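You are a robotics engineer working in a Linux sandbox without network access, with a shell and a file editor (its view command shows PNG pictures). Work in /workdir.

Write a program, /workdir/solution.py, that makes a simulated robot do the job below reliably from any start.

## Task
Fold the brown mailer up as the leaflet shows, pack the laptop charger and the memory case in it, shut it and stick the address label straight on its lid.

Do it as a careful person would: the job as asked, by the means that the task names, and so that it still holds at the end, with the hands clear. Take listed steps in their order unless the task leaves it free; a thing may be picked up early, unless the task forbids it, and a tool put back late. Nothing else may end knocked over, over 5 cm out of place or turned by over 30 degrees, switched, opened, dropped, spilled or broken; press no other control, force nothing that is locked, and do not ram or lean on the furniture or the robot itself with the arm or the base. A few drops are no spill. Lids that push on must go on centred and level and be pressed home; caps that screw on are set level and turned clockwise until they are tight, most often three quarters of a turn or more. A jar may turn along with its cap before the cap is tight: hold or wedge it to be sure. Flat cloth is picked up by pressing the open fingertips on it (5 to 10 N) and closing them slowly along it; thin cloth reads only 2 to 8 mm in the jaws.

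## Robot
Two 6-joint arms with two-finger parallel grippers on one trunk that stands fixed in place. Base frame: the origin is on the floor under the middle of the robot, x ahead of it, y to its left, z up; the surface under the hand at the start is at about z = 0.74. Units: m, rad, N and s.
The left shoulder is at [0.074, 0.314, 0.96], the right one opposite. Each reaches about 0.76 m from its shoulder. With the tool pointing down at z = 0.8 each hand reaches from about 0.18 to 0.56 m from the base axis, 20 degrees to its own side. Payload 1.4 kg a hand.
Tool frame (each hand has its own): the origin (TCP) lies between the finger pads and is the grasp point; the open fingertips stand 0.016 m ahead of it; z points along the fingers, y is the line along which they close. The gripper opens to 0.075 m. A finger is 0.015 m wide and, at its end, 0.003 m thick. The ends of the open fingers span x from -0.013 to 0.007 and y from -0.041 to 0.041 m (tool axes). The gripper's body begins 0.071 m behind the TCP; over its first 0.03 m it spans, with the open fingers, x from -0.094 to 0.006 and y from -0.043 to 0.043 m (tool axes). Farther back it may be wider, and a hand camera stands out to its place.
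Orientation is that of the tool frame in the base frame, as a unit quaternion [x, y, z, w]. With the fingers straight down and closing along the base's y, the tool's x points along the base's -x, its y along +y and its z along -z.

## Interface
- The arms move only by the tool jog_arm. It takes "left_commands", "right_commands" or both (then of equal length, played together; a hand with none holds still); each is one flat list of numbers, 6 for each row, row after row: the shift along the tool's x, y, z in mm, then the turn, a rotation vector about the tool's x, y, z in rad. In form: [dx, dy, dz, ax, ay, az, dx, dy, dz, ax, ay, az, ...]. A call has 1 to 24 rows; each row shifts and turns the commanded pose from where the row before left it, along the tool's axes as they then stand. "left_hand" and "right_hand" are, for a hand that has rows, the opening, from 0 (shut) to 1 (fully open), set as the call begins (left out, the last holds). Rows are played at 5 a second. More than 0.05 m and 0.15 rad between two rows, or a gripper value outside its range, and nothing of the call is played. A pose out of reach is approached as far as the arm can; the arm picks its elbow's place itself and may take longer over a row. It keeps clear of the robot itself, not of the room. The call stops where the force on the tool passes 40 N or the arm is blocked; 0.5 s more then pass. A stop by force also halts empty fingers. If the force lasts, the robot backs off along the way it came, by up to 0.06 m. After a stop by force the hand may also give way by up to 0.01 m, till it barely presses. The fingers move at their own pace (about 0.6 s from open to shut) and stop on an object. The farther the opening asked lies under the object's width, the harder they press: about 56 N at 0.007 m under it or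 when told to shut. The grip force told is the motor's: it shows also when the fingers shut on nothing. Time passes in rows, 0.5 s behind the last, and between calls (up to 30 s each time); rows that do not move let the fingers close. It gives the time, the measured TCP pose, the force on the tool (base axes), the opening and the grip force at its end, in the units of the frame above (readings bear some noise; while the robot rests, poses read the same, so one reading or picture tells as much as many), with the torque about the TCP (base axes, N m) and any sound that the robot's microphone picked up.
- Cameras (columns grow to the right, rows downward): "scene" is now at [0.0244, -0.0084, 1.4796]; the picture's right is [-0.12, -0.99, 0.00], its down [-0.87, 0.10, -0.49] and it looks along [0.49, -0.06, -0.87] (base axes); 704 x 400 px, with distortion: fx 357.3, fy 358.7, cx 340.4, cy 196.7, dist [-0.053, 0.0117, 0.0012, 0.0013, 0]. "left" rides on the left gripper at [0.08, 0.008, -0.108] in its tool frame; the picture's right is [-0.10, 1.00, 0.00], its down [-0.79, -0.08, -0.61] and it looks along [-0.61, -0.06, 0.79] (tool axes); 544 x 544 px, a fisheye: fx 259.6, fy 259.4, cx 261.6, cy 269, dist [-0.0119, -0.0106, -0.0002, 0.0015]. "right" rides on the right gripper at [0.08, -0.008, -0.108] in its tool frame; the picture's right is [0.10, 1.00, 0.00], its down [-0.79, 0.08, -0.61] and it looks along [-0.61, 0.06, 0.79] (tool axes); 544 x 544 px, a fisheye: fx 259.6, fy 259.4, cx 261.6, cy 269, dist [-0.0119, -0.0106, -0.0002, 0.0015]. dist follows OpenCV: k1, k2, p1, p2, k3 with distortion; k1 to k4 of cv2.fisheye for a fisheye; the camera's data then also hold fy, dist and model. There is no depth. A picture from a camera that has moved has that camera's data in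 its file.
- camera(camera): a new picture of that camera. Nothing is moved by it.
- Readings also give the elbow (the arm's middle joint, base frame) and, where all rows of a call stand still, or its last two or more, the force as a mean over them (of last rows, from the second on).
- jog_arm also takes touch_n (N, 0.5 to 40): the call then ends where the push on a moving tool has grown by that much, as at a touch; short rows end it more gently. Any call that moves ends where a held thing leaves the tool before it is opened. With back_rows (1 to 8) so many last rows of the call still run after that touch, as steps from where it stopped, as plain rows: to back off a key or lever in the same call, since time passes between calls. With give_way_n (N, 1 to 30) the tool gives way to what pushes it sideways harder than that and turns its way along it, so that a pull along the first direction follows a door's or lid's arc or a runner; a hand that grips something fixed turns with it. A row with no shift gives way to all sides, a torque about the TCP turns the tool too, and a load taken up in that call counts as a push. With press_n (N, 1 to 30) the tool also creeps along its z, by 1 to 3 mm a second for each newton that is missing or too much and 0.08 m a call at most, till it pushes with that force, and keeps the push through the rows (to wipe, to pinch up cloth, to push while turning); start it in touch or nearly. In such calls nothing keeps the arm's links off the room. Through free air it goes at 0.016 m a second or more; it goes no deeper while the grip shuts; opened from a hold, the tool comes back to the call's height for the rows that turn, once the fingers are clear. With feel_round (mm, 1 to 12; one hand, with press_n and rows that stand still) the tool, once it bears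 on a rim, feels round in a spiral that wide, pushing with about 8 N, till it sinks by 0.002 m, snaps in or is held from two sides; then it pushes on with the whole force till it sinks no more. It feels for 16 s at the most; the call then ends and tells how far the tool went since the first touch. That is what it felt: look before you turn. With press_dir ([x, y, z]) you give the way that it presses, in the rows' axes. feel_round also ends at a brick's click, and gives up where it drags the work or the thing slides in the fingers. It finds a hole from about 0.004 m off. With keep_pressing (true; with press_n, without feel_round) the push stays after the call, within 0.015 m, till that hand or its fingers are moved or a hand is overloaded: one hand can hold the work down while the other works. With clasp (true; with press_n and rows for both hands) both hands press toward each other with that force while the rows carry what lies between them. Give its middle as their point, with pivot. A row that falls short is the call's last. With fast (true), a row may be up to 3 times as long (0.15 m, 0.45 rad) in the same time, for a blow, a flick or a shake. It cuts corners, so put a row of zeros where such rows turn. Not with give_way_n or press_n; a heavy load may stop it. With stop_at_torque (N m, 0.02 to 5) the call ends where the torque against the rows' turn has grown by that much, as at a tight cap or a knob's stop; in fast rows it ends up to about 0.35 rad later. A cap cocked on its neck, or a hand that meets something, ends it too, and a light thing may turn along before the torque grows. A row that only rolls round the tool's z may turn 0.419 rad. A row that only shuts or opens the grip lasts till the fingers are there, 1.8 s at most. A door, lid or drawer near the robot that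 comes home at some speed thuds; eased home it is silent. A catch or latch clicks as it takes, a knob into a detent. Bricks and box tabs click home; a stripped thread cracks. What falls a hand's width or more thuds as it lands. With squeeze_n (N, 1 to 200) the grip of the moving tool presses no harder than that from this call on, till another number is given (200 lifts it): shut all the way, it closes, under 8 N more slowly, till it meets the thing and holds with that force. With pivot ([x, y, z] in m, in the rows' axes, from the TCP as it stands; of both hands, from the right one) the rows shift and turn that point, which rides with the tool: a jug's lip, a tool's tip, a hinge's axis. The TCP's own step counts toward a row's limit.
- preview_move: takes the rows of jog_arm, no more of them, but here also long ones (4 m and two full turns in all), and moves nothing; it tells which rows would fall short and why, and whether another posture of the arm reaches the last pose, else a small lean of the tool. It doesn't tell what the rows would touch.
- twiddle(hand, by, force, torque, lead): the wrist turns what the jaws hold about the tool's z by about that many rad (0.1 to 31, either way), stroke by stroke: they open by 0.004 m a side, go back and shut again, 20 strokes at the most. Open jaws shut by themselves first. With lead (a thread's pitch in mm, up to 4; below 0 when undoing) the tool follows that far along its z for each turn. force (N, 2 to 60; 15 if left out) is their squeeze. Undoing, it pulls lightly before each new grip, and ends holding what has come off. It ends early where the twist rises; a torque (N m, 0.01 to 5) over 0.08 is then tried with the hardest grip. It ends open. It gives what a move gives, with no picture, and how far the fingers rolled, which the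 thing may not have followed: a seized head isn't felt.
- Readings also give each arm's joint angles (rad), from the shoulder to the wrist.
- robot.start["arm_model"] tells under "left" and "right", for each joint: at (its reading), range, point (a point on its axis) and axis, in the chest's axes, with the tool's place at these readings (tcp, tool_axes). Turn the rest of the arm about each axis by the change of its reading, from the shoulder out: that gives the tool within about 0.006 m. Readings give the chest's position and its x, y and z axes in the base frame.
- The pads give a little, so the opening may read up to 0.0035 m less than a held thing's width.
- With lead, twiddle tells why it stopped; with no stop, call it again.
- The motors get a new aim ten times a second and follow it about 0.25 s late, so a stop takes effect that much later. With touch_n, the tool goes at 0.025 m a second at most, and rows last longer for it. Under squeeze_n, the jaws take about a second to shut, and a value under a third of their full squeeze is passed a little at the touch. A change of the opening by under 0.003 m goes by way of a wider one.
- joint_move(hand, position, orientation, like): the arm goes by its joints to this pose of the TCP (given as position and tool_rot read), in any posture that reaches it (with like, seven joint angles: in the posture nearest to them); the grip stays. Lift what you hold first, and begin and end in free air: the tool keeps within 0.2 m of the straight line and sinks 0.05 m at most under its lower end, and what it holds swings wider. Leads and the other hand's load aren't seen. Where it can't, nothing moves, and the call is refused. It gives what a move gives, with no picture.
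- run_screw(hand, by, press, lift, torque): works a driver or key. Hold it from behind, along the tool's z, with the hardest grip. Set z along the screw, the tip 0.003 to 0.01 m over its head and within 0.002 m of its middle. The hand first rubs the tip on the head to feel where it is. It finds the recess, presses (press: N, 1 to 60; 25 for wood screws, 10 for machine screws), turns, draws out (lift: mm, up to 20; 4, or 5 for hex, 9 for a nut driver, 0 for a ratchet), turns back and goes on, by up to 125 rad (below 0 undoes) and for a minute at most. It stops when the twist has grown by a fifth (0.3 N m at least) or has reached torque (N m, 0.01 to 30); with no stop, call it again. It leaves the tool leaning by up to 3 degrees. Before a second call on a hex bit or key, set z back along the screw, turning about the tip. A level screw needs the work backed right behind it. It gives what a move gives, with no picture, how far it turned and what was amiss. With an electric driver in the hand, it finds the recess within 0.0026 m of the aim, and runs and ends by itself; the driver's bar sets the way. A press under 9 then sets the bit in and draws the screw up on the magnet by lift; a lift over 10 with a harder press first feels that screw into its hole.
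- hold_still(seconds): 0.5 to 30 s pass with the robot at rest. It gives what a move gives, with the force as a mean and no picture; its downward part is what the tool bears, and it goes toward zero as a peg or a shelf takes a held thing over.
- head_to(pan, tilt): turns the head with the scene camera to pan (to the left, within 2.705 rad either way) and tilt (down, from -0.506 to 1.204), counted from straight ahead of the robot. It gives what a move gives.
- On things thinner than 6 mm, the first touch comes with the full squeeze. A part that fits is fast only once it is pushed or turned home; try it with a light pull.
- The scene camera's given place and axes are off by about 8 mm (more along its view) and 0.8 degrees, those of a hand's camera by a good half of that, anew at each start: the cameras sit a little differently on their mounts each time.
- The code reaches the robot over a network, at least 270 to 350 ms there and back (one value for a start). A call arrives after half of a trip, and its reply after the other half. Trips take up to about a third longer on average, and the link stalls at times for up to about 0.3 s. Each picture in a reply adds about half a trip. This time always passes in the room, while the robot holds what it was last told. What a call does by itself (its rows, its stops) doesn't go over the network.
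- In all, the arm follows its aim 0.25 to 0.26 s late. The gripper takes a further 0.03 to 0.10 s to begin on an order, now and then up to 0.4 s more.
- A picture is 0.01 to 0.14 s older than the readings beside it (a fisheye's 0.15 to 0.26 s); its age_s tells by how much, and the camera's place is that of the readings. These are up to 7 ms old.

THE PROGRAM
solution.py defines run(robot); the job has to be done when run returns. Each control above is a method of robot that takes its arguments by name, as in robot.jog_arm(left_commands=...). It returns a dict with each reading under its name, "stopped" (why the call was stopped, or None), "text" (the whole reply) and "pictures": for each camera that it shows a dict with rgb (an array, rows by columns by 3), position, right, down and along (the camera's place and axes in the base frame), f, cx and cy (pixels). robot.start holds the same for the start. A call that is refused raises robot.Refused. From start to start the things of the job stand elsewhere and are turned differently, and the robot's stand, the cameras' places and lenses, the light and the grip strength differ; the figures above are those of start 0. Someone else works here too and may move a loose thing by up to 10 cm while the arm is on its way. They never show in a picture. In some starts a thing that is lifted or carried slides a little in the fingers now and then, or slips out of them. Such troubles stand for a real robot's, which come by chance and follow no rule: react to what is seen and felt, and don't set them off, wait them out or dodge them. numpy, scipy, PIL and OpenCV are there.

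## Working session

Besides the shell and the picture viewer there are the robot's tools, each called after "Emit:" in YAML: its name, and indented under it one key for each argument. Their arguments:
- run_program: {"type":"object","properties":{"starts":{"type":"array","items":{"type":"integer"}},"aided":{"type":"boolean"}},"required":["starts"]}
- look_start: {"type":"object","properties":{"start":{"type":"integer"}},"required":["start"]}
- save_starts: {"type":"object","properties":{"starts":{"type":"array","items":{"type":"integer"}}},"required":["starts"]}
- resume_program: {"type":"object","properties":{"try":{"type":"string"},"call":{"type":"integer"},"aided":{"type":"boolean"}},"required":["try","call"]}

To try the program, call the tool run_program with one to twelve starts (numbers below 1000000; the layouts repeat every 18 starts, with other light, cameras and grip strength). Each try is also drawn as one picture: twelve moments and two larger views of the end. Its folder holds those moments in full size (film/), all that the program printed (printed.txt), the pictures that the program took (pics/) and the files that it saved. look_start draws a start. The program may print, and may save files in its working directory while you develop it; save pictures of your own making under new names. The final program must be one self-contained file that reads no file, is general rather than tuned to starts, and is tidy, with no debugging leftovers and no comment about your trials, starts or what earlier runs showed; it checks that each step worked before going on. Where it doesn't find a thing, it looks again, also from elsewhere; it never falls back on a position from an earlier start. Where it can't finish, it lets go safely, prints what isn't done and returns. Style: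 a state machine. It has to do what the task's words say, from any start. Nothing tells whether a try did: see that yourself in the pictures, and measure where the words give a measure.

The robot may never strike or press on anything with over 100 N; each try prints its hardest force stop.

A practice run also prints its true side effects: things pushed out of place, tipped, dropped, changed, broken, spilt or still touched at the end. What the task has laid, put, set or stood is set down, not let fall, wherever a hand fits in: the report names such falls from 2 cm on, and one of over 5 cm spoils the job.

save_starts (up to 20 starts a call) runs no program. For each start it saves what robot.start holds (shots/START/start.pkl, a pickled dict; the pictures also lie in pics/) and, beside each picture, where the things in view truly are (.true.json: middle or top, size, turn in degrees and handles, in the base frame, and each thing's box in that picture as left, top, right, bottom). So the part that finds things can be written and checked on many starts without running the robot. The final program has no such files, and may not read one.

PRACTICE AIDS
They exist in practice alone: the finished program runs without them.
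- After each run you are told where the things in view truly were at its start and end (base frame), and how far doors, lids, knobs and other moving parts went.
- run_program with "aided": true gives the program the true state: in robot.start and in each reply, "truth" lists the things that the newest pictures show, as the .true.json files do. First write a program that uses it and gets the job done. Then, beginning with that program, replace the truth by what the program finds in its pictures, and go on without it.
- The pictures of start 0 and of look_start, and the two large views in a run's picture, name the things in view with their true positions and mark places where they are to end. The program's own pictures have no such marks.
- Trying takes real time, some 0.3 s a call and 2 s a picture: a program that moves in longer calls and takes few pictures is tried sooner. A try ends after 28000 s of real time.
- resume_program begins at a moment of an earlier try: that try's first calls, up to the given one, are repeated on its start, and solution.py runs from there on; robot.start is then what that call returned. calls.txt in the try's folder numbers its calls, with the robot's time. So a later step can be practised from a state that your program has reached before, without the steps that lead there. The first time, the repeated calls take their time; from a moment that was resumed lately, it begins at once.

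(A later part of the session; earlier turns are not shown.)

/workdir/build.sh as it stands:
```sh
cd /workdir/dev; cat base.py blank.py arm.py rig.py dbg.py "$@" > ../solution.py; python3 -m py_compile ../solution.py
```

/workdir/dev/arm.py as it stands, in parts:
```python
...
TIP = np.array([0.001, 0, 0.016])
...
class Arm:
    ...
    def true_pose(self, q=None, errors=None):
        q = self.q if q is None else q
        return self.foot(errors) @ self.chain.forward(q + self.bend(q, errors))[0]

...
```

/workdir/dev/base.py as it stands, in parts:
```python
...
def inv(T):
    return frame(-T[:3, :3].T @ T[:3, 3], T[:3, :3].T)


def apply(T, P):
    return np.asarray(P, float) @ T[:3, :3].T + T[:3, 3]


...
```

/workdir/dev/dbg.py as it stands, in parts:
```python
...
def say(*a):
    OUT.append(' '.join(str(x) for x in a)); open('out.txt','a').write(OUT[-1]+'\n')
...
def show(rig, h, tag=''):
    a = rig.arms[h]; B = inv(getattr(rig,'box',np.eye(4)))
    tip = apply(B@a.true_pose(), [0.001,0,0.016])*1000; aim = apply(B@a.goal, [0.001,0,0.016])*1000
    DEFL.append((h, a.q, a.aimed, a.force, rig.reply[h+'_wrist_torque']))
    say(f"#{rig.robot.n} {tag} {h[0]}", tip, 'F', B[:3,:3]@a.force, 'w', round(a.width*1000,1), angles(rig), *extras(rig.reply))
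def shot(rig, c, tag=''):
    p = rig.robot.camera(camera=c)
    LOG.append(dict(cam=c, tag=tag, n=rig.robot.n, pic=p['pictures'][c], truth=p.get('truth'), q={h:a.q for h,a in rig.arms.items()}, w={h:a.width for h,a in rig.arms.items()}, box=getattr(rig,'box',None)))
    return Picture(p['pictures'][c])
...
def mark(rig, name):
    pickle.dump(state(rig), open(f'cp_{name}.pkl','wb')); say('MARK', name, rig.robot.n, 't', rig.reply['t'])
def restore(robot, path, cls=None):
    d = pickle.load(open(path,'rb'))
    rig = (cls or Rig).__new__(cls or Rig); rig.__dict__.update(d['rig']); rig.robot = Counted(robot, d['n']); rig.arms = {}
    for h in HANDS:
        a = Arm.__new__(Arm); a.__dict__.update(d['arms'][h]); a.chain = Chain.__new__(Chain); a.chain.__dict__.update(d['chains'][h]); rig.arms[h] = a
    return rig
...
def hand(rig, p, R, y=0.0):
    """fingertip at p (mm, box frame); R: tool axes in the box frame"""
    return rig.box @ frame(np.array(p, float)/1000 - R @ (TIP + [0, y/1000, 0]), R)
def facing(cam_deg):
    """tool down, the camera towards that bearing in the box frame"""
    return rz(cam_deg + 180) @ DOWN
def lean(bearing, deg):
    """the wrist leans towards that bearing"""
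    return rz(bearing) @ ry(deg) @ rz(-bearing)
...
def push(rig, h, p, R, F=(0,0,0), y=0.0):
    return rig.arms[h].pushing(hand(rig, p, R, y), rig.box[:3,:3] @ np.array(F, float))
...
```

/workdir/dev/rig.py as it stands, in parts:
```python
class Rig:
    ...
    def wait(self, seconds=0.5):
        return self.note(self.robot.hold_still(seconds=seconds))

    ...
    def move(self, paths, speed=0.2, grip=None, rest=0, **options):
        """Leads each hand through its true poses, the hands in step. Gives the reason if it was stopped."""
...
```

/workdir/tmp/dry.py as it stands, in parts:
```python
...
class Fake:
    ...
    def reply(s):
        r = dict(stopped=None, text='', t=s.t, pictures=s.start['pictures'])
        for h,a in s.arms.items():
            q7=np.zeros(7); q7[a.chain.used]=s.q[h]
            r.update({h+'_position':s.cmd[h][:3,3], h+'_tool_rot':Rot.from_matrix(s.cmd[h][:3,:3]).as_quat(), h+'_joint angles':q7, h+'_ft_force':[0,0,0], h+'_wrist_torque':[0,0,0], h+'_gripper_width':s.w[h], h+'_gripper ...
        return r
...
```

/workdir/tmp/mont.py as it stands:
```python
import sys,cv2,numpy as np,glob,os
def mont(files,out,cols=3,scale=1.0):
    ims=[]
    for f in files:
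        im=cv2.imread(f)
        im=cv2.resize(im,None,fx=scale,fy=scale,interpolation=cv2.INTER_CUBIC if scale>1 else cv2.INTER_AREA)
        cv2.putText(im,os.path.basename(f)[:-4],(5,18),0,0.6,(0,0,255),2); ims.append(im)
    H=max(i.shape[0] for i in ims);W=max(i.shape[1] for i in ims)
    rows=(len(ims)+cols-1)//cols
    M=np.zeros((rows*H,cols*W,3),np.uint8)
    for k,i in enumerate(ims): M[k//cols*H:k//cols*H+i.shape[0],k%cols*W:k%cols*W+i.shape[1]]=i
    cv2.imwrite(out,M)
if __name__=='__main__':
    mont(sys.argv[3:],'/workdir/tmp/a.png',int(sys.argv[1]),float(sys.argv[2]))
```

```bash
cd /workdir; ls runs/013_start16/pics runs/013_start16/film; python3 tmp/mont.py 2 1.3 runs/013_start16/pics/*left.png
```

```text
runs/013_start16/film:
00_72s.png
01_79s.png
02_79s.png
03_84s.png
04_84s.png
05_89s.png
06_89s.png
07_90s.png
08_90s.png
09_96s.png
10_96s.png
11_96s.png

runs/013_start16/pics:
060_left.json
060_left.png
069_left.json
069_left.png
073_scene.json
073_scene.png
```

View /workdir/tmp/a.png

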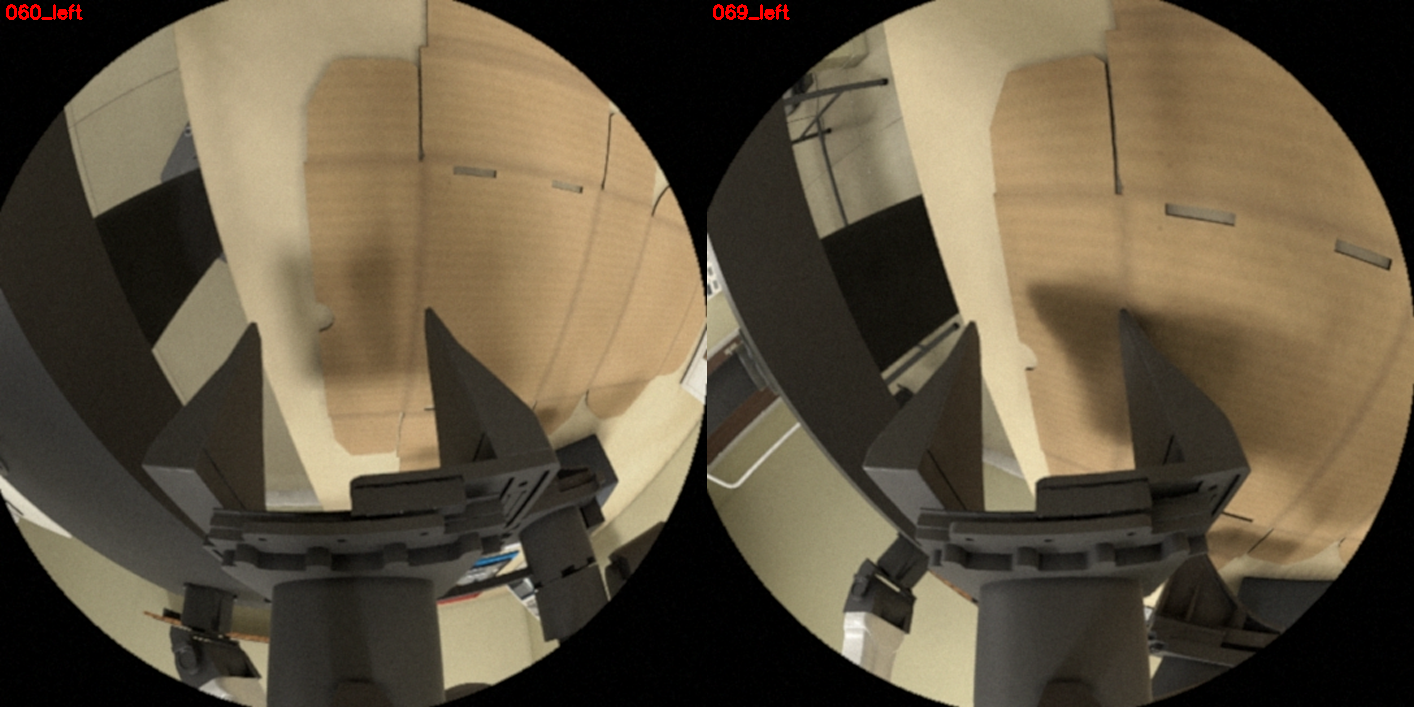

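```bash
cd /workdir; cat > dev/exp4.py <<'EOF'
RESUME = '/workdir/runs/013_start16/cp_nick.pkl'
def go(rig):
    L, R = 'left', 'right'
    X = -40; R0 = facing(180)
    sy = np.sign((R0 @ [0,1,0])[1])      # tool y that points to the lid
    def pin(roll, yb, w, F):
        return push(rig, L, (X, yb, 2.8), lean(90, roll) @ R0, F, sy*w/2)
    def rep(t):
        show(rig, L, t); T = inv(rig.box) @ rig.arms[L].true_pose(); w = rig.arms[L].width
        say('      grip', rig.reply['left_gripper_force'], 'edgef', apply(T, TIP+[0,-sy*w/2,0])*1000, 'basef', apply(T, TIP+[0,sy*w/2,0])*1000, 'Tq', np.round(rig.box[:3,:3].T @ rig.reply['left_wrist_torque'],2).tolist())
    rig.move({L: [hand(rig, (X,-54,12), lean(90,-2) @ R0, sy*37.5), hand(rig, (X,-54,2), lean(90,-2) @ R0, sy*37.5)]}, speed=0.08); rep('near')
    rig.move({L: [pin(-2, -54, 75, (0,0,-25))]}, speed=0.08); rep('down')
    for w in (71, 67, 63, 60):
        rig.move({L: [pin(-2, -54, w, (0,0,-25))]}, grip={L:w/1000}, rest=1); rep('pinch')
    for roll in (5, 12, 20, 30):
        rig.move({L: [pin(roll, -54, 60, (0,0,-25))]}, speed=0.05); rep(f'roll{roll}')
    shot(rig, L)
    rig.move({L: [pin(30, -57, 66, (0,0,-15))]}, grip={L:0.075}, rest=1); show(rig, L, 'open')
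    rig.move({L: [hand(rig, (X,-70,50), lean(90,15) @ R0, sy*37.5), hand(rig, (X,-70,70), R0, sy*37.5)]}); show(rig, L, 'up')
    shot(rig, 'scene'); rig.wait(5); show(rig, L, 'later')
    mark(rig, 'nick')
EOF
./build.sh exp4.py; python3 tmp/dry.py
```

```text
#71 later l [ -40.  -107.5   70. ] F [0. 0. 0.] w 75.0  
MARK nick 71 t 22.400000000000006 t 22.400000000000006
```

Emit:
resume_program:
  try: "013_start16"
  call: 56
  aided: true

```text
start 16: the program ran to its end; ended at 119 s after 15 calls; force stops 0; side effects: return box right side is still touched; picture: runs/014_start16/film.png
truly, at the start (base frame, m): brown mailer middle [0.334, -0.023, 0.741], turned -93.0 degrees; laptop charger middle [0.292, 0.352, 0.751], turned -82.0 degrees; brown mailer inside top [0.338, -0.023, 0.743], turned -93.0 degrees; memory case middle [0.493, 0.331, 0.748], turned -21.0 degrees; address label middle [0.476, -0.287, 0.815], turned -76.0 degrees; new keyboard middle [0.41, -0.565, 0.751], turned 0.0 degrees; retaining cap middle [0.431, -0.696, 0.767], turned -90.0 degrees; brown mailer left inner wall middle [0.345, 0.176, 0.741], turned to 0.0 degrees (shut 90.0, open 0.0); brown mailer left front ear middle [0.249, 0.104, 0.741], turned to -0.0 degrees (shut 90.0, open 0.0); brown mailer left wall top middle [0.343, 0.142, 0.741], turned to 0.0 degrees (shut 90.0, open 0.0); brown mailer left outer wall middle [0.341, 0.107, 0.741], turned to 0.0 degrees (shut 90.0, open 0.0); label feeder middle [0.501, -0.281, 0.777], turned -76.0 degrees; steel bracket middle [0.475, -0.707, 0.765], turned -90.0 degrees; retaining cap middle [0.519, -0.696, 0.767], turned -90.0 degrees; brown mailer right inner wall middle [0.323, -0.222, 0.741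], turned to 0.0 degrees (shut 90.0, open 0.0); brown mailer left back ear middle [0.432, 0.094, 0.741], turned to 0.0 degrees (shut 90.0, open 0.0)
truly, at the end (base frame, m): brown mailer middle [0.372, -0.023, 0.741], turned -96.0 degrees; brown mailer inside top [0.376, -0.024, 0.743], turned -96.0 degrees; memory case middle [0.493, 0.331, 0.748], turned -21.0 degrees; address label middle [0.476, -0.287, 0.815], turned -76.0 degrees; brown mailer right outer wall middle [0.36, -0.153, 0.741], turned to -0.1 degrees (shut 90.0, open 0.0); brown mailer right wall top middle [0.357, -0.187, 0.741], turned to 0.7 degrees (shut 90.0, open 0.0); brown mailer right inner wall middle [0.353, -0.221, 0.742], turned to -0.0 degrees (shut 90.0, open 0.0); brown mailer right back ear middle [0.452, -0.154, 0.742], turned to 0.5 degrees (shut 90.0, open 0.0); brown mailer front wall middle [0.281, -0.014, 0.748], turned to 12.2 degrees (shut 90.0, open 0.0); brown mailer right front ear middle [0.27, -0.136, 0.748], turned to 0.6 degrees (shut 90.0, open 0.0); brown mailer left front ear middle [0.294, 0.107, 0.748], turned to -0.0 degrees (shut 90.0, open 0.0); brown mailer left outer wall middle [0.385, 0.106, 0.742], turned to 0.5 degrees (shut 90.0, open 0.0); brown mailer back wall middle [0.465, -0.032, 0.741], turned to 0.0 degrees (shut 90.0, open 0.0); label feeder middle [0.501, -0.281, 0.777], turned -76.0 degrees; brown mailer right lid wing middle [0.546, -0.151, 0.742], turned to 0.5 degrees (shut 90.0, open 0.0); brown mailer left wall top middle [0.388, 0.141, 0.742], turned to 0.3 degrees (shut 90.0, open 0.0)
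truly, parts that move: brown mailer left inner wall turns from 90 (shut) to 0 (open) degrees: 0 at the start, 0 to 0 on the way, 0 at the end; brown mailer left front ear turns from 90 (shut) to 0 (open) degrees: -0 at the start, -0 to -0 on the way, -0 at the end; brown mailer left wall top turns from 90 (shut) to 0 (open) degrees: 0 at the start, 0 to 0.4 on the way, 0.3 at the end; brown mailer left outer wall turns from 90 (shut) to 0 (open) degrees: 0 at the start, -0.1 to 0.5 on the way, 0.5 at the end; brown mailer right inner wall turns from 90 (shut) to 0 (open) degrees: 0 at the start, 0 to 0 on the way, -0 at the end; brown mailer left back ear turns from 90 (shut) to 0 (open) degrees: 0 at the start, 0 to 0 on the way, 0 at the end; brown mailer right outer wall turns from 90 (shut) to 0 (open) degrees: -0 at the start, -0.1 to -0 on the way, -0.1 at the end; brown mailer right wall top turns from 90 (shut) to 0 (open) degrees: 0.6 at the start, 0.6 to 0.7 on the way, 0.7 at the end
```

```bash
cd /workdir; d=$(ls -d runs/* | tail -1); echo $d; cat $d/out.txt
```

```text
runs/014_start16
#57 near l [-39.6 -91.    2.2] F [-0.5 -1.2  2.2] w 74.5  |372,-23,741,-95,0
      grip 0.0 edgef [ -39.8 -128.2    0.9] basef [-39.5 -53.8   3.6] Tq [0.05, -0.01, -0.01]
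#58 down l [-40.1 -93.3   1.4] F [-1.7 -2.  22.5] w 74.5  |372,-23,741,-95,0
      grip 0.0 edgef [ -40.1 -130.5    0.3] basef [-40.1 -56.    2.5] Tq [0.88, -0.17, -0.17]
#59 pinch l [-40.  -92.5   1.5] F [ 0.2 -0.3 22.2] w 71.7  |372,-23,741,-95,0
      grip 6.0 edgef [ -40.2 -128.3    0.4] basef [-39.8 -56.7   2.7] Tq [0.34, -0.15, -0.04]
#60 pinch l [-40.  -92.2   1.5] F [ 0.2 -2.4 22.2] w 68.7  |372,-23,741,-95,0
      grip 11.6 edgef [ -40.2 -126.6    0.5] basef [-39.8 -57.9   2.6] Tq [0.59, -0.24, 0.01]
#61 pinch l [-40.2 -93.3   1.7] F [ 0.1 -3.  23.3] w 64.9  |372,-23,741,-95,0
      grip 13.3 edgef [ -40.2 -125.7    1. ] basef [-40.1 -60.8   2.5] Tq [0.87, -0.16, -0.1]
#62 pinch l [-40.3 -94.    1.4] F [ 0.9 -3.6 23.2] w 62.9  |372,-23,741,-96,0
      grip 15.1 edgef [ -40.3 -125.4    0.9] basef [-40.2 -62.5   2. ] Tq [0.96, -0.15, -0.1]
#63 roll5 l [-40.  -93.5   5.7] F [ 1.  -4.2 22.2] w 62.6 F=9 |372,-23,741,-96,0
      grip 13.6 edgef [ -40.1 -124.6    9.1] basef [-40.  -62.4   2.3] Tq [1.0, -0.18, -0.03]
#64 roll12 l [-39.8 -92.3  10. ] F [ 0.4 -3.8 22.2] w 62.2 F=16 |372,-23,741,-96,0
      grip 11.8 edgef [ -39.8 -122.6   17.1] basef [-39.7 -62.    2.9] Tq [1.01, -0.27, -0.03]
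#65 roll20 l [-39.7 -90.2  14.4] F [ 2.1 -1.6 19.9] w 61.2 F=25 |373,-23,741,-96,0
      grip 7.1 edgef [ -39.8 -118.7   25.6] basef [-39.6 -61.8   3.2] Tq [0.72, -0.18, -0.02]
#66 roll30 l [-39.2 -86.5  18.4] F [ 2.3 -1.9 18.4] w 60.9 F=35 |373,-23,741,-96,0
      grip 3.9 edgef [ -39.4 -112.5   34.3] basef [-39.  -60.5   2.6] Tq [0.64, -0.08, 0.12]
#68 open l [-39.6 -92.3  23.2] F [ 2.5  2.9 12.6] w 74.1 F=12 |373,-23,741,-96,0
#69 up l [ -39.3 -108.4   68.8] F [ 1.6  1.6 -0.7] w 74.8 F=12 |373,-23,741,-96,0
#71 later l [ -39.7 -108.4   68.7] F [ 0.4  0.3 -0.6] w 74.8 F=12 |372,-23,741,-96,0
MARK nick 71 t 119.3
```

```bash
cd /workdir; cat > dev/exp4.py <<'EOF'
RESUME = '/workdir/runs/014_start16/cp_nick.pkl'
def go(rig):
    L, R = 'left', 'right'
    RR = lean(0, 20) @ facing(0); RL = lean(-90, 12) @ lean(180, 15) @ facing(180)
    X = -60
    rig.move({L: [hand(rig, (X,-135,50), facing(180)), hand(rig, (X,-133,30), RL)], R: [hand(rig, (144,2,30), facing(-90)), hand(rig, (65,10,30), RR)]}, grip={L:0})
    rig.move({R: [hand(rig, (65,10,3), RR), push(rig, R, (65,10,3), RR, (0,0,-25))]}, speed=0.1); show(rig, R, 'hold')
    def edge(deg, f):
        a = np.radians(deg); d = np.array([0,-np.cos(a),np.sin(a)]); n = np.array([0,np.sin(a),np.cos(a)])
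        p = np.array([X,-61.5,1.4]) + 63*d + [0,-2,-10]
        return push(rig, L, p, RL, -f*d+2*n)
    def face(deg, r=50):
        a = np.radians(deg); d = np.array([0,-np.cos(a),np.sin(a)]); n = np.array([0,np.sin(a),np.cos(a)])
        return hand(rig, np.array([X,-61.5,1.4]) + r*d - 4.5*n, RL)
    rig.move({L: [hand(rig, (X,-131,4), RL), edge(12, 2)]}, speed=0.06); show(rig, L, 'edge')
    for d in (20,30,45,60):
        rig.move({L: [edge(d-3, 3), edge(d, 3-d/30)]}, speed=0.06); show(rig, L, f'edge{d}')
    cur = 60
    for top in (90, 120, 150, 175):
        rig.move({L: [face(d) for d in np.linspace(cur, top, 5)]}, speed=0.1, rest=2); show(rig, L, f'top{top}')
        cur = top
        for back in (25, 55):
            rig.move({L: [face(d) for d in np.linspace(cur, top-back, 3)]}, speed=0.1); show(rig, L, f'   back{top-back}')
            cur = top-back
        if top == 120:
            rig.wait(10); show(rig, L, 'later'); shot(rig, 'scene')
    rig.move({L: [face(90, 80)]}, speed=0.1); show(rig, L, 'off')
    rig.wait(10); show(rig, L, 'later')
    rig.wait(30); show(rig, L, 'later')
    shot(rig, 'scene')
EOF
./build.sh exp4.py; python3 tmp/dry.py
```

```text
#94 later l [-60.  -66.   81.4] F [0. 0. 0.] w 0.0  
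#95 later l [-60.  -66.   81.4] F [0. 0. 0.] w 0.0   t 86.19999999999999
```

Emit:
resume_program:
  try: "014_start16"
  call: 71
  aided: true

```text
start 16: the program ran to its end; ended at 208 s after 25 calls; force stops 0; side effects: return box is still touched; picture: runs/015_start16/film.png
truly, at the start (base frame, m): brown mailer middle [0.334, -0.023, 0.741], turned -93.0 degrees; laptop charger middle [0.292, 0.352, 0.751], turned -82.0 degrees; brown mailer inside top [0.338, -0.023, 0.743], turned -93.0 degrees; memory case middle [0.493, 0.331, 0.748], turned -21.0 degrees; address label middle [0.476, -0.287, 0.815], turned -76.0 degrees; new keyboard middle [0.41, -0.565, 0.751], turned 0.0 degrees; retaining cap middle [0.431, -0.696, 0.767], turned -90.0 degrees; brown mailer left inner wall middle [0.345, 0.176, 0.741], turned to 0.0 degrees (shut 90.0, open 0.0); brown mailer left front ear middle [0.249, 0.104, 0.741], turned to -0.0 degrees (shut 90.0, open 0.0); brown mailer left wall top middle [0.343, 0.142, 0.741], turned to 0.0 degrees (shut 90.0, open 0.0); brown mailer left outer wall middle [0.341, 0.107, 0.741], turned to 0.0 degrees (shut 90.0, open 0.0); label feeder middle [0.501, -0.281, 0.777], turned -76.0 degrees; steel bracket middle [0.475, -0.707, 0.765], turned -90.0 degrees; retaining cap middle [0.519, -0.696, 0.767], turned -90.0 degrees; brown mailer right inner wall middle [0.323, -0.222, 0.741], turned to 0.0 degrees (shut 90.0, open 0.0); brown mailer left back ear middle [0.432, 0.094, 0.741], turned to 0.0 degrees (shut 90.0, open 0.0)
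truly, at the end (base frame, m): brown mailer middle [0.375, -0.022, 0.741], turned -97.0 degrees; laptop charger middle [0.292, 0.352, 0.751], turned -82.0 degrees; brown mailer inside top [0.379, -0.023, 0.743], turned -97.0 degrees; address label middle [0.476, -0.287, 0.815], turned -76.0 degrees; brown mailer right outer wall middle [0.359, -0.151, 0.742], turned to 0.1 degrees (shut 90.0, open 0.0); brown mailer right wall top middle [0.355, -0.186, 0.742], turned to 0.6 degrees (shut 90.0, open 0.0); brown mailer right back ear middle [0.451, -0.155, 0.742], turned to 0.5 degrees (shut 90.0, open 0.0); brown mailer front wall middle [0.284, -0.011, 0.749], turned to 13.2 degrees (shut 90.0, open 0.0); brown mailer left front ear middle [0.301, 0.11, 0.748], turned to -0.0 degrees (shut 90.0, open 0.0); brown mailer back wall middle [0.468, -0.034, 0.741], turned to 0.0 degrees (shut 90.0, open 0.0); brown mailer right front ear middle [0.27, -0.132, 0.749], turned to 0.5 degrees (shut 90.0, open 0.0); brown mailer right inner wall middle [0.35, -0.22, 0.742], turned to -0.0 degrees (shut 90.0, open 0.0); brown mailer left outer wall middle [0.392, 0.106, 0.742], turned to 0.1 degrees (shut 90.0, open 0.0); brown mailer left wall top middle [0.396, 0.141, 0.742], turned to 0.2 degrees (shut 90.0, open 0.0); brown mailer right lid wing middle [0.546, -0.155, 0.742], turned to 0.4 degrees (shut 90.0, open 0.0); brown mailer left inner wall middle [0.4, 0.175, 0.742], turned to 0.0 degrees (shut 90.0, open 0.0)
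truly, parts that move: brown mailer left inner wall turns from 90 (shut) to 0 (open) degrees: 0 at the start, 0 to 0 on the way, 0 at the end; brown mailer left front ear turns from 90 (shut) to 0 (open) degrees: -0 at the start, -0 to -0 on the way, -0 at the end; brown mailer left wall top turns from 90 (shut) to 0 (open) degrees: 0 at the start, 0 to 0.3 on the way, 0.2 at the end; brown mailer left outer wall turns from 90 (shut) to 0 (open) degrees: 0 at the start, 0 to 0.5 on the way, 0.1 at the end; brown mailer right inner wall turns from 90 (shut) to 0 (open) degrees: 0 at the start, 0 to 0 on the way, -0 at the end; brown mailer left back ear turns from 90 (shut) to 0 (open) degrees: 0 at the start, 0 to 0 on the way, 0 at the end; brown mailer right outer wall turns from 90 (shut) to 0 (open) degrees: -0.1 at the start, -0.1 to 0.1 on the way, 0.1 at the end; brown mailer right wall top turns from 90 (shut) to 0 (open) degrees: 0.7 at the start, 0.6 to 0.7 on the way, 0.6 at the end
```

```bash
cd /workdir; d=$(ls -d runs/* | tail -1); echo $d; cat $d/out.txt
```

```text
runs/015_start16
#73 hold r [71.2  9.3  1.9] F [ 0.8 -1.1 25.9] w 0.0 F=12 |372,-23,741,-96,0
#74 edge l [ -59.5 -124.4    7. ] F [-0.4 -3.7  0.7] w 0.0 F=13 |372,-23,741,-96,0
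#75 edge20 l [ -59.3 -123.    12.5] F [ 0.4 -1.1 -4.8] w 0.0 F=18 |372,-23,741,-96,0
#76 edge30 l [ -60.4 -120.5   19.9] F [ 1.  -1.6 -3. ] w 0.0 F=24 |372,-23,741,-96,0
#77 edge45 l [ -63.  -106.8   34.6] F [-1.5 -3.   0.2] w 0.0 F=13 |375,-22,741,-97,0
#78 edge60 l [-60.7 -86.6  47.4] F [-0.8 -0.4 -0.6] w 0.0 F=13 |375,-22,741,-97,0
#79 top90 l [-59.6 -65.6  52.3] F [-0.6 -0.9  0.6] w 0.0 F=13 |375,-22,741,-97,0
#80    back65 l [-59.9 -87.6  43.6] F [ 2.2  1.3 -0.6] w 0.0 F=13 |375,-22,741,-97,0
#81    back35 l [ -58.7 -104.    27.6] F [1.9 1.4 0.9] w 0.0 F=13 |375,-22,741,-97,0
#82 top120 l [-60.9 -40.7  47.2] F [-1.3 -1.4  1.1] w 0.0 F=13 |375,-22,741,-97,0
#83    back95 l [-61.5 -62.3  50.7] F [ 5.   4.5 -1.8] w 0.0 F=13 |375,-22,741,-97,0
#84    back65 l [-59.8 -88.7  45. ] F [ 1.2  2.5 -0.1] w 0.0 F=13 |375,-22,741,-97,0
#85 later l [-59.4 -89.1  44.8] F [1.1 1.7 0.4] w 0.0 F=13 |375,-22,741,-97,0
#87 top150 l [-60.3 -24.8  33.3] F [-2.9 -2.7  1.2] w 0.0 F=13 |375,-22,741,-97,0
#88    back125 l [-60.7 -36.9  43. ] F [ 1.8  3.2 -2.2] w 0.0 F=13 |375,-22,741,-97,0
#89    back95 l [-59.3 -61.2  48.8] F [ 1.4  2.9 -0.8] w 0.0 F=13 |375,-22,741,-97,0
#90 top175 l [-54.7 -21.1  31.2] F [-10.8 -11.7  14.9] w 0.0 F=13 |375,-23,741,-97,0
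#91    back150 l [-55.2 -23.   32.5] F [-1.8 -2.1  3.3] w 0.0 F=13 |375,-23,741,-97,0
#92    back120 l [-59.7 -38.   45.6] F [ 1.1  2.7 -0.8] w 0.0 F=13 |375,-23,741,-97,0
#93 off l [-59.6 -63.3  80.8] F [ 1.5  2.3 -1.6] w 0.0 F=13 |375,-23,741,-97,0
#94 later l [-59.6 -63.5  80.6] F [-0.1  0.5 -0.2] w 0.0 F=13 |375,-23,741,-97,0
#95 later l [-59.9 -64.2  80.5] F [-0.2 -0.  -0.6] w 0.0 F=13 |375,-22,741,-97,0
```

```bash
cd /workdir; cat > dev/exp4.py <<'EOF'
RESUME = '/workdir/runs/014_start16/cp_nick.pkl'
def go(rig):
    L, R = 'left', 'right'
    RR = lean(0, 32) @ facing(-90); RL = lean(-90, 8) @ lean(180, 20) @ facing(180)
    X = -55; sy = np.sign((RL @ [0,1,0])[1]); Y = -sy*30
    rig.move({L: [hand(rig, (X,-135,60), facing(180), Y), hand(rig, (X,-131,30), RL, Y)], R: [hand(rig, (144,2,30), facing(-90)), hand(rig, (30,0,30), RR)]}, grip={L:0.06})
    rig.move({R: [hand(rig, (30,0,3), RR), push(rig, R, (30,0,3), RR, (0,0,-28))]}, speed=0.1); show(rig, R, 'hold')
    def edge(deg, f):
        a = np.radians(deg); d = np.array([0,-np.cos(a),np.sin(a)]); n = np.array([0,np.sin(a),np.cos(a)])
        p = np.array([X,-61.5,1.4]) + 63*d + [0,0,-11]
        return push(rig, L, p, RL, -f*d+4*n, Y)
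    def face(deg, r=50, f=0):
        a = np.radians(deg); d = np.array([0,-np.cos(a),np.sin(a)]); n = np.array([0,np.sin(a),np.cos(a)])
        return push(rig, L, np.array([X,-61.5,1.4]) + r*d - 1.5*n, RL, f*n, Y)
    rig.move({L: [hand(rig, (X,-129,4), RL, Y), push(rig, L, (X,-123,4), RL, (0,5,0), Y)]}, speed=0.06); show(rig, L, 'edge')
    for d in (20,30,45,60):
        rig.move({L: [edge(d-3, 6-d/12), edge(d, 6-d/12)]}, speed=0.06); show(rig, L, f'edge{d}')
    cur = 60
    for top in (90, 120, 150):
        rig.move({L: [face(d, f=4) for d in np.linspace(cur, top, 5)]}, speed=0.1, rest=2); show(rig, L, f'top{top}')
        cur = top
        for back in (25, 55):
            rig.move({L: [face(d) for d in np.linspace(cur, top-back, 3)]}, speed=0.1); show(rig, L, f'   back{top-back}')
            cur = top-back
        if top == 120:
            rig.wait(10); show(rig, L, 'later'); shot(rig, 'scene')
    rig.move({L: [face(80, 90)]}, speed=0.1); show(rig, L, 'off')
    rig.wait(10); show(rig, L, 'later')
    rig.wait(30); show(rig, L, 'later')
    shot(rig, 'scene')
EOF
./build.sh exp4.py; python3 tmp/dry.py
```

```text
#91 later l [-55.  -48.9  93.9] F [0. 0. 0.] w 60.0  
#92 later l [-55.  -48.9  93.9] F [0. 0. 0.] w 60.0   t 80.5
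```

Emit:
resume_program:
  try: "014_start16"
  call: 71
  aided: true

```text
start 16: the program ran to its end; ended at 203 s after 22 calls; force stops 0; side effects: return box is still touched; picture: runs/016_start16/film.png
truly, at the start (base frame, m): brown mailer middle [0.334, -0.023, 0.741], turned -93.0 degrees; laptop charger middle [0.292, 0.352, 0.751], turned -82.0 degrees; brown mailer inside top [0.338, -0.023, 0.743], turned -93.0 degrees; memory case middle [0.493, 0.331, 0.748], turned -21.0 degrees; address label middle [0.476, -0.287, 0.815], turned -76.0 degrees; new keyboard middle [0.41, -0.565, 0.751], turned 0.0 degrees; retaining cap middle [0.431, -0.696, 0.767], turned -90.0 degrees; brown mailer left inner wall middle [0.345, 0.176, 0.741], turned to 0.0 degrees (shut 90.0, open 0.0); brown mailer left front ear middle [0.249, 0.104, 0.741], turned to -0.0 degrees (shut 90.0, open 0.0); brown mailer left wall top middle [0.343, 0.142, 0.741], turned to 0.0 degrees (shut 90.0, open 0.0); brown mailer left outer wall middle [0.341, 0.107, 0.741], turned to 0.0 degrees (shut 90.0, open 0.0); label feeder middle [0.501, -0.281, 0.777], turned -76.0 degrees; steel bracket middle [0.475, -0.707, 0.765], turned -90.0 degrees; retaining cap middle [0.519, -0.696, 0.767], turned -90.0 degrees; brown mailer right inner wall middle [0.323, -0.222, 0.741], turned to 0.0 degrees (shut 90.0, open 0.0); brown mailer left back ear middle [0.432, 0.094, 0.741], turned to 0.0 degrees (shut 90.0, open 0.0)
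truly, at the end (base frame, m): brown mailer middle [0.372, -0.023, 0.741], turned -96.0 degrees; laptop charger middle [0.292, 0.352, 0.751], turned -82.0 degrees; brown mailer inside top [0.376, -0.023, 0.743], turned -96.0 degrees; memory case middle [0.493, 0.331, 0.748], turned -21.0 degrees; address label middle [0.476, -0.287, 0.815], turned -76.0 degrees; brown mailer front wall middle [0.299, -0.015, 0.77], turned to 67.3 degrees (shut 90.0, open 0.0); brown mailer right outer wall middle [0.359, -0.152, 0.742], turned to 0.0 degrees (shut 90.0, open 0.0); brown mailer back wall middle [0.465, -0.032, 0.741], turned to 0.0 degrees (shut 90.0, open 0.0); brown mailer left front ear middle [0.312, 0.106, 0.769], turned to -0.0 degrees (shut 90.0, open 0.0); brown mailer right front ear middle [0.287, -0.137, 0.769], turned to 0.3 degrees (shut 90.0, open 0.0); brown mailer right back ear middle [0.451, -0.154, 0.742], turned to 0.5 degrees (shut 90.0, open 0.0); brown mailer right wall top middle [0.356, -0.187, 0.742], turned to 0.6 degrees (shut 90.0, open 0.0); brown mailer left outer wall middle [0.386, 0.106, 0.742], turned to 0.2 degrees (shut 90.0, open 0.0); brown mailer left wall top middle [0.389, 0.141, 0.742], turned to 0.2 degrees (shut 90.0, open 0.0); brown mailer right inner wall middle [0.352, -0.221, 0.742], turned to -0.0 degrees (shut 90.0, open 0.0); brown mailer left inner wall middle [0.393, 0.175, 0.742], turned to 0.0 degrees (shut 90.0, open 0.0)
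truly, parts that move: brown mailer left inner wall turns from 90 (shut) to 0 (open) degrees: 0 at the start, 0 to 0 on the way, 0 at the end; brown mailer left front ear turns from 90 (shut) to 0 (open) degrees: -0 at the start, -0 to -0 on the way, -0 at the end; brown mailer left wall top turns from 90 (shut) to 0 (open) degrees: 0 at the start, 0 to 0.3 on the way, 0.2 at the end; brown mailer left outer wall turns from 90 (shut) to 0 (open) degrees: 0 at the start, 0 to 0.5 on the way, 0.2 at the end; brown mailer right inner wall turns from 90 (shut) to 0 (open) degrees: 0 at the start, 0 to 0 on the way, -0 at the end; brown mailer left back ear turns from 90 (shut) to 0 (open) degrees: 0 at the start, 0 to 0 on the way, 0 at the end; brown mailer right outer wall turns from 90 (shut) to 0 (open) degrees: -0.1 at the start, -0.1 to 0.2 on the way, 0 at the end; brown mailer right wall top turns from 90 (shut) to 0 (open) degrees: 0.7 at the start, 0.6 to 0.7 on the way, 0.6 at the end
```

```bash
cd /workdir; d=$(ls -d runs/* | tail -1); echo $d; cat $d/out.txt
```

```text
runs/016_start16
#73 hold r [37.5  0.1 -2.9] F [ 2.  -0.7 28.9] w 0.0 F=12 |372,-23,741,-96,0
#74 edge l [-55.8 -91.2  11.3] F [ 0.7 -4.6  0.1] w 59.8 F=14 |372,-23,741,-96,0
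#75 edge20 l [-55.7 -89.4  17.9] F [ 3.1 -1.8 -2.4] w 60.2 F=20 |372,-23,741,-96,0
#76 edge30 l [-55.9 -85.9  26.9] F [ 1.5 -3.6 -1.8] w 59.8 F=28 |372,-23,741,-96,0
#77 edge45 l [-57.9 -82.9  35.1] F [ 0.4 -4.  -1.8] w 59.8 F=34 |372,-23,741,-96,0
#78 edge60 l [-58.4 -73.9  45.6] F [ 3.6 -2.5 -3.1] w 60.2 F=47 |372,-23,741,-96,0
#79 top90 l [-58.6 -46.3  58.6] F [-1.1 -5.2  2.1] w 60.2 F=76 |372,-23,741,-96,0
#80    back65 l [-57.6 -68.5  45.3] F [ 2.5  2.7 -1.1] w 59.8 F=55 |372,-23,741,-96,0
#81    back35 l [-56.7 -80.8  31. ] F [0.4 0.9 1.7] w 59.8 F=40 |372,-23,741,-96,0
#82 top120 l [-59.5 -25.9  48.9] F [-0.2 -4.8  3.1] w 59.8 F=98 |372,-23,741,-96,0
#83    back95 l [-59.  -41.8  49. ] F [ 2.4  0.3 -2.2] w 59.8 F=80 |372,-23,741,-96,0
#84    back65 l [-57.4 -61.2  47.1] F [1.1 2.8 0.1] w 59.8 F=63 |372,-23,741,-96,0
#85 later l [-57.6 -61.5  46.8] F [-0.8  0.5 -0.4] w 59.8 F=63 |372,-23,741,-96,0
#87 top150 l [-59.9 -13.3  27.7] F [-0.6 -4.1  3.5] w 59.8 F=130 |372,-23,741,-96,0
#88    back125 l [-60.6 -28.   37.2] F [ 0.  -3.1 -0.3] w 59.8 F=98 |372,-23,741,-96,0
#89    back95 l [-58.2 -37.4  49.2] F [ 0.7  1.6 -0.8] w 59.8 F=86 |372,-23,741,-96,0
#90 off l [-54.8 -50.2  92.3] F [-1.7 -1.7 -1.6] w 59.8 F=67 |372,-23,741,-96,0
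#91 later l [-55.1 -50.5  92.3] F [ 0.2  0.2 -0.3] w 59.8 F=67 |372,-23,741,-96,0
#92 later l [-54.8 -50.5  92.7] F [-0.5  0.6 -0.2] w 59.8 F=67 |372,-23,741,-96,0
```

```bash
cd /workdir; sed -i "s/    d = pickle.load(open(path,'rb'))/    d = pickle.load(open(path,'rb')); d = d.get('state', d)/" dev/dbg.py; cat > dev/exp4.py <<'EOF'
RESUME = '/workdir/runs/016_start16/log.pkl'
def go(rig):
    L, R = 'left', 'right'
    RR = lean(0, 32) @ facing(-90); RL = lean(180, 20) @ facing(180)
    X = -55; Y = 0
    rig.move({L: [hand(rig, (X,-105,90), RL)], R: [hand(rig, (37,0,20), RR), hand(rig, (40,30,20), RR)]}, grip={L:0.0})
    rig.move({R: [hand(rig, (40,30,3), RR), push(rig, R, (40,30,3), RR, (0,0,-25))], L:[hand(rig, (X,-105,50), RL)]}, speed=0.1); show(rig, R, 'hold')
    def face(deg, r=52, f=0):
        a = np.radians(deg); d = np.array([0,-np.cos(a),np.sin(a)]); n = np.array([0,np.sin(a),np.cos(a)])
        return push(rig, L, np.array([X,-61.5,1.4]) + r*d - 4*n, RL, f*n, Y)
    for top, dwell in ((128,0), (128,20), (150,0), (165,0), (180,0), (180,15)):
        rig.move({L: [face(d, f=np.clip((d-60)/12,0,6)) for d in np.linspace(60, top, 8)]}, speed=0.1, rest=2)
        if dwell: rig.wait(dwell)
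        show(rig, L, f'top{top} {dwell}')
        rig.move({L: [face(d) for d in np.linspace(top-10, 55, 8)]}, speed=0.12); show(rig, L, f'   back')
    rig.wait(30); show(rig, L, 'later')
    shot(rig, 'scene')
EOF
./build.sh exp4.py; python3 tmp/dry.py; tail -2 runs/016_start16/calls.txt | cut -c1-150
```

```text
#109    back l [-55.  -94.6  41.7] F [0. 0. 0.] w 0.0  
#110 later l [-55.  -94.6  41.7] F [0. 0. 0.] w 0.0   t 103.2
92 202.1 s hold_still
93 202.4 s camera
```

Emit:
resume_program:
  try: "016_start16"
  call: 93
  aided: true

```text
start 16: the program ran to its end; ended at 309 s after 18 calls; force stops 1, the hardest at 40 N; side effects: return box is still touched; picture: runs/017_start16/film.png
truly, at the start (base frame, m): brown mailer middle [0.334, -0.023, 0.741], turned -93.0 degrees; laptop charger middle [0.292, 0.352, 0.751], turned -82.0 degrees; brown mailer inside top [0.338, -0.023, 0.743], turned -93.0 degrees; memory case middle [0.493, 0.331, 0.748], turned -21.0 degrees; address label middle [0.476, -0.287, 0.815], turned -76.0 degrees; new keyboard middle [0.41, -0.565, 0.751], turned 0.0 degrees; retaining cap middle [0.431, -0.696, 0.767], turned -90.0 degrees; brown mailer left inner wall middle [0.345, 0.176, 0.741], turned to 0.0 degrees (shut 90.0, open 0.0); brown mailer left front ear middle [0.249, 0.104, 0.741], turned to -0.0 degrees (shut 90.0, open 0.0); brown mailer left wall top middle [0.343, 0.142, 0.741], turned to 0.0 degrees (shut 90.0, open 0.0); brown mailer left outer wall middle [0.341, 0.107, 0.741], turned to 0.0 degrees (shut 90.0, open 0.0); label feeder middle [0.501, -0.281, 0.777], turned -76.0 degrees; steel bracket middle [0.475, -0.707, 0.765], turned -90.0 degrees; retaining cap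 middle [0.519, -0.696, 0.767], turned -90.0 degrees; brown mailer right inner wall middle [0.323, -0.222, 0.741], turned to 0.0 degrees (shut 90.0, open 0.0); brown mailer left back ear middle [0.432, 0.094, 0.741], turned to 0.0 degrees (shut 90.0, open 0.0)
truly, at the end (base frame, m): brown mailer middle [0.396, -0.027, 0.741], turned -103.0 degrees; laptop charger middle [0.292, 0.352, 0.751], turned -82.0 degrees; brown mailer inside top [0.4, -0.028, 0.743], turned -103.0 degrees; memory case middle [0.493, 0.331, 0.748], turned -21.0 degrees; address label middle [0.476, -0.287, 0.815], turned -76.0 degrees; brown mailer front wall middle [0.334, -0.012, 0.773], turned to 85.1 degrees (shut 90.0, open 0.0); brown mailer back wall middle [0.487, -0.048, 0.741], turned to 0.0 degrees (shut 90.0, open 0.0); brown mailer right outer wall middle [0.366, -0.153, 0.741], turned to 0.0 degrees (shut 90.0, open 0.0); brown mailer left front ear middle [0.359, 0.108, 0.771], turned to -6.5 degrees (shut 90.0, open 0.0); brown mailer right back ear middle [0.457, -0.167, 0.742], turned to 0.4 degrees (shut 90.0, open 0.0); brown mailer right front ear middle [0.302, -0.13, 0.771], turned to -6.5 degrees (shut 90.0, open 0.0); brown mailer right wall top middle [0.358, -0.187, 0.742], turned to 0.5 degrees (shut 90.0, open 0.0); brown mailer left outer wall middle [0.426, 0.1, 0.742], turned to 0.0 degrees (shut 90.0, open 0.0); brown mailer right inner wall middle [0.35, -0.22, 0.742], turned to -0.0 degrees (shut 90.0, open 0.0); brown mailer left wall top middle [0.434, 0.134, 0.742], turned to 0.2 degrees (shut 90.0, open 0.0); brown mailer lid middle [0.575, -0.069, 0.741], turned to -0.0 degrees (shut 90.0, open 0.0)
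truly, parts that move: brown mailer left inner wall turns from 90 (shut) to 0 (open) degrees: 0 at the start, 0 to 0 on the way, -0 at the end; brown mailer left front ear turns from 90 (shut) to 0 (open) degrees: -0 at the start, -18.4 to -0 on the way, -6.5 at the end; brown mailer left wall top turns from 90 (shut) to 0 (open) degrees: 0 at the start, 0 to 0.3 on the way, 0.2 at the end; brown mailer left outer wall turns from 90 (shut) to 0 (open) degrees: 0 at the start, 0 to 0.5 on the way, 0 at the end; brown mailer right inner wall turns from 90 (shut) to 0 (open) degrees: 0 at the start, 0 to 0 on the way, -0 at the end; brown mailer left back ear turns from 90 (shut) to 0 (open) degrees: 0 at the start, 0 to 0.1 on the way, 0.1 at the end; brown mailer right outer wall turns from 90 (shut) to 0 (open) degrees: -0.1 at the start, -0.1 to 0.2 on the way, 0 at the end; brown mailer right wall top turns from 90 (shut) to 0 (open) degrees: 0.7 at the start, 0.5 to 0.7 on the way, 0.5 at the end
```

```bash
cd /workdir; d=$(ls -d runs/* | tail -1); echo $d; cat $d/out.txt
```

```text
runs/017_start16
#95 hold r [43.6 28.4 -0.9] F [ 0.9  1.  23.2] w 0.0 F=67 |371,-24,741,-96,0
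#96 top128 0 l [-57.8 -34.   45.7] F [-0.4 -3.8  1.8] w 0.0 F=126 |371,-24,741,-96,0
#97    back l [-53.7 -93.8  41.4] F [ 3.4  4.5 -1.7] w 0.0 F=70 |371,-24,741,-96,0
#99 top128 20 l [-57.4 -32.5  44.8] F [ 0.6 -3.4  2.1] w 0.0 F=128 |372,-24,741,-96,0
#100    back l [-54.6 -94.6  40.3] F [-0.6  0.3 -1.1] w 0.0 F=75 |372,-24,741,-96,0
#101 top150 0 l [-58.6 -36.   30. ] F [-0.7 -5.4  4.8] w 0.0 F=136 lfe=-4 rfe=-4 |372,-24,741,-96,0
#102    back l [-55.  -94.8  38.3] F [0.7 1.8 0. ] w 0.0 F=78 |372,-24,741,-96,0
#103 top165 0 l [-57.8 -48.4  17.4] F [ 0.2 -6.4  6.8] w 0.0 F=136 lfe=-5 rfe=-5 |372,-24,741,-96,0
#104    back l [-54.8 -96.9  40.5] F [1.5 3.2 0.2] w 0.0 F=79 |372,-24,741,-96,0
#105 top180 0 l [-60.2 -68.   11.7] F [-0.5 -0.6  0.9] w 0.0 F=112 |374,-24,741,-97,0 stops so far: 1, the hardest at 40 N stopped in row 12 (left hand): the force on the tool passed its limit at 40 N (the readings are from after the stop); the commanded pose is now the measured one
#106    back l [-54.7 -84.   37.8] F [ 0.7  0.6 -0.2] w 0.0 F=79 |396,-27,742,-103,0 stops so far: 1, the hardest at 40 N
#108 top180 15 l [-57.7  -8.8  21.8] F [-3.2 -5.  15. ] w 0.0 F=143 lfe=-18 rfe=-18 |396,-27,741,-103,0 stops so far: 1, the hardest at 40 N
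#109    back l [-54.1 -84.2  34.2] F [ 1.   2.9 -0.5] w 0.0 F=85 lfe=-6 rfe=-6 |396,-27,741,-103,0 stops so far: 1, the hardest at 40 N
#110 later l [-54.3 -84.5  34.3] F [ 0.7  0.2 -0.6] w 0.0 F=85 lfe=-6 rfe=-6 |396,-27,741,-103,0 stops so far: 1, the hardest at 40 N
```

```bash
cd /workdir
python3 - <<'EOF'
import pickle, numpy as np, glob
np.set_printoptions(precision=3, suppress=True, linewidth=200)
s=pickle.load(open('shots/16/start.pkl','rb'))
m=s['arm_model']['left']
for k,v in m.items(): print(k, np.array(v).tolist())
K=np.array([80,80,80,30,11.5,10])
D=[]
for f in glob.glob('runs/0*/log.pkl'):
    try: d=pickle.load(open(f,'rb'))['defl']
    except Exception as e: continue
    for h,q,a,F,T in d:
        D.append(np.r_[(a-q)*K, np.linalg.norm(F)])
D=np.array(D); 
f=D[(D[:,6]<3.5)]
print(len(f), np.percentile(np.abs(f[:,:6]),[50,80,95],axis=0), f[:,:6].mean(0))
EOF
python3 -c "
import os; os.environ['MUJOCO_GL']='osmesa'
import mujoco
m=mujoco.MjModel.from_xml_string('<mujoco/>'); r=mujoco.Renderer(m); print('ok')" 2>&1 | tail -1;  python3 -c "
import os; os.environ['MUJOCO_GL']='egl'
import mujoco
m=mujoco.MjModel.from_xml_string('<mujoco/>'); r=mujoco.Renderer(m); print('ok')" 2>&1 | tail -1; cat tmp/geo.py | head -40
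```

```text
at [0.39235, 0.03281, 0.0, 1.60169, 1.51756, 1.57272, 0.38956]
range [[-2.58309, 3.01942], [-1.53589, 2.05949], [0.0, 0.0], [0.03491, 3.05433], [-1.53589, 1.53589], [0.03491, 3.10669], [-2.05949, 2.05949]]
point [[0.06, 0.3, -0.0409], [0.0785, 0.2923, 0.0], [0.0785, 0.2923, 0.0], [0.0865, 0.289, 0.2639], [0.3159, 0.1941, 0.3082], [0.3517, 0.1793, 0.2338], [0.3149, 0.1946, 0.1989]]
axis [[0.0, 0.0, -1.0], [0.3823, 0.924, 0.0], [0.0, 0.0, 0.0], [0.3823, 0.924, 0.0], [0.3823, 0.924, 0.0], [0.924, -0.3823, -0.0103], [0.0088, -0.0058, 0.9999]]
slides [False, False, False, False, False, False, False]
tcp [0.2698, 0.1955, 0.0683]
tool_axes [[-1.0, 0.0028, 0.0088], [0.0028, 1.0, 0.0058], [-0.0088, 0.0058, -0.9999]]
118 [[0.159 0.436 0.302 0.125 0.041 0.037]
 [0.335 0.694 0.583 0.228 0.089 0.062]
 [0.507 0.956 0.965 0.698 0.254 0.11 ]] [-0.042 -0.28  -0.135  0.023  0.006  0.003]
AttributeError: 'NoneType' object has no attribute 'glGetError'
AttributeError: 'NoneType' object has no attribute 'eglQueryString'
import json,numpy as np,collections,pickle
P=collections.defaultdict(list)
names=set()
for i in range(18):
    T={}
    for c in ['scene','left','right']:
        for x in json.load(open(f'shots/{i}/pics/000_{c}.true.json'))['things']: T[x['name']]=x
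    names|=set(T)
    m=T['brown mailer']
    s=pickle.load(open(f'shots/{i}/start.pkl','rb'))
    print(i,[(n[:8],T[n]['centre'],T[n]['yaw']) for n in ('brown mailer','address label','label feeder','memory case','laptop charger') if n in T], m['size'], T.get('new keyboard',{}).get('yaw'),T.get('new keyboard',{}).get('centre'))
    a=np.radians(m['yaw']);R=np.array([[np.cos(a),np.sin(a),0],[-np.sin(a),np.cos(a),0],[0,0,1]])
    c=np.array(m['centre'])
    for n,x in T.items():
        if n.startswith('brown mailer '):
            P[n].append({k:np.round(R@(np.array(x[k]).ravel()-(c if k!='axis' else 0)),4) for k in('centre','top','handles','pivot','axis') if k in x}|{k:x[k] for k in ('shut_open','size') if k in x})
for n in sorted(P):
    print(n,len(P[n]),{k:np.round(np.mean([p[k] for p in P[n]],0),4).tolist() for k in P[n][0]})
print(names)
```

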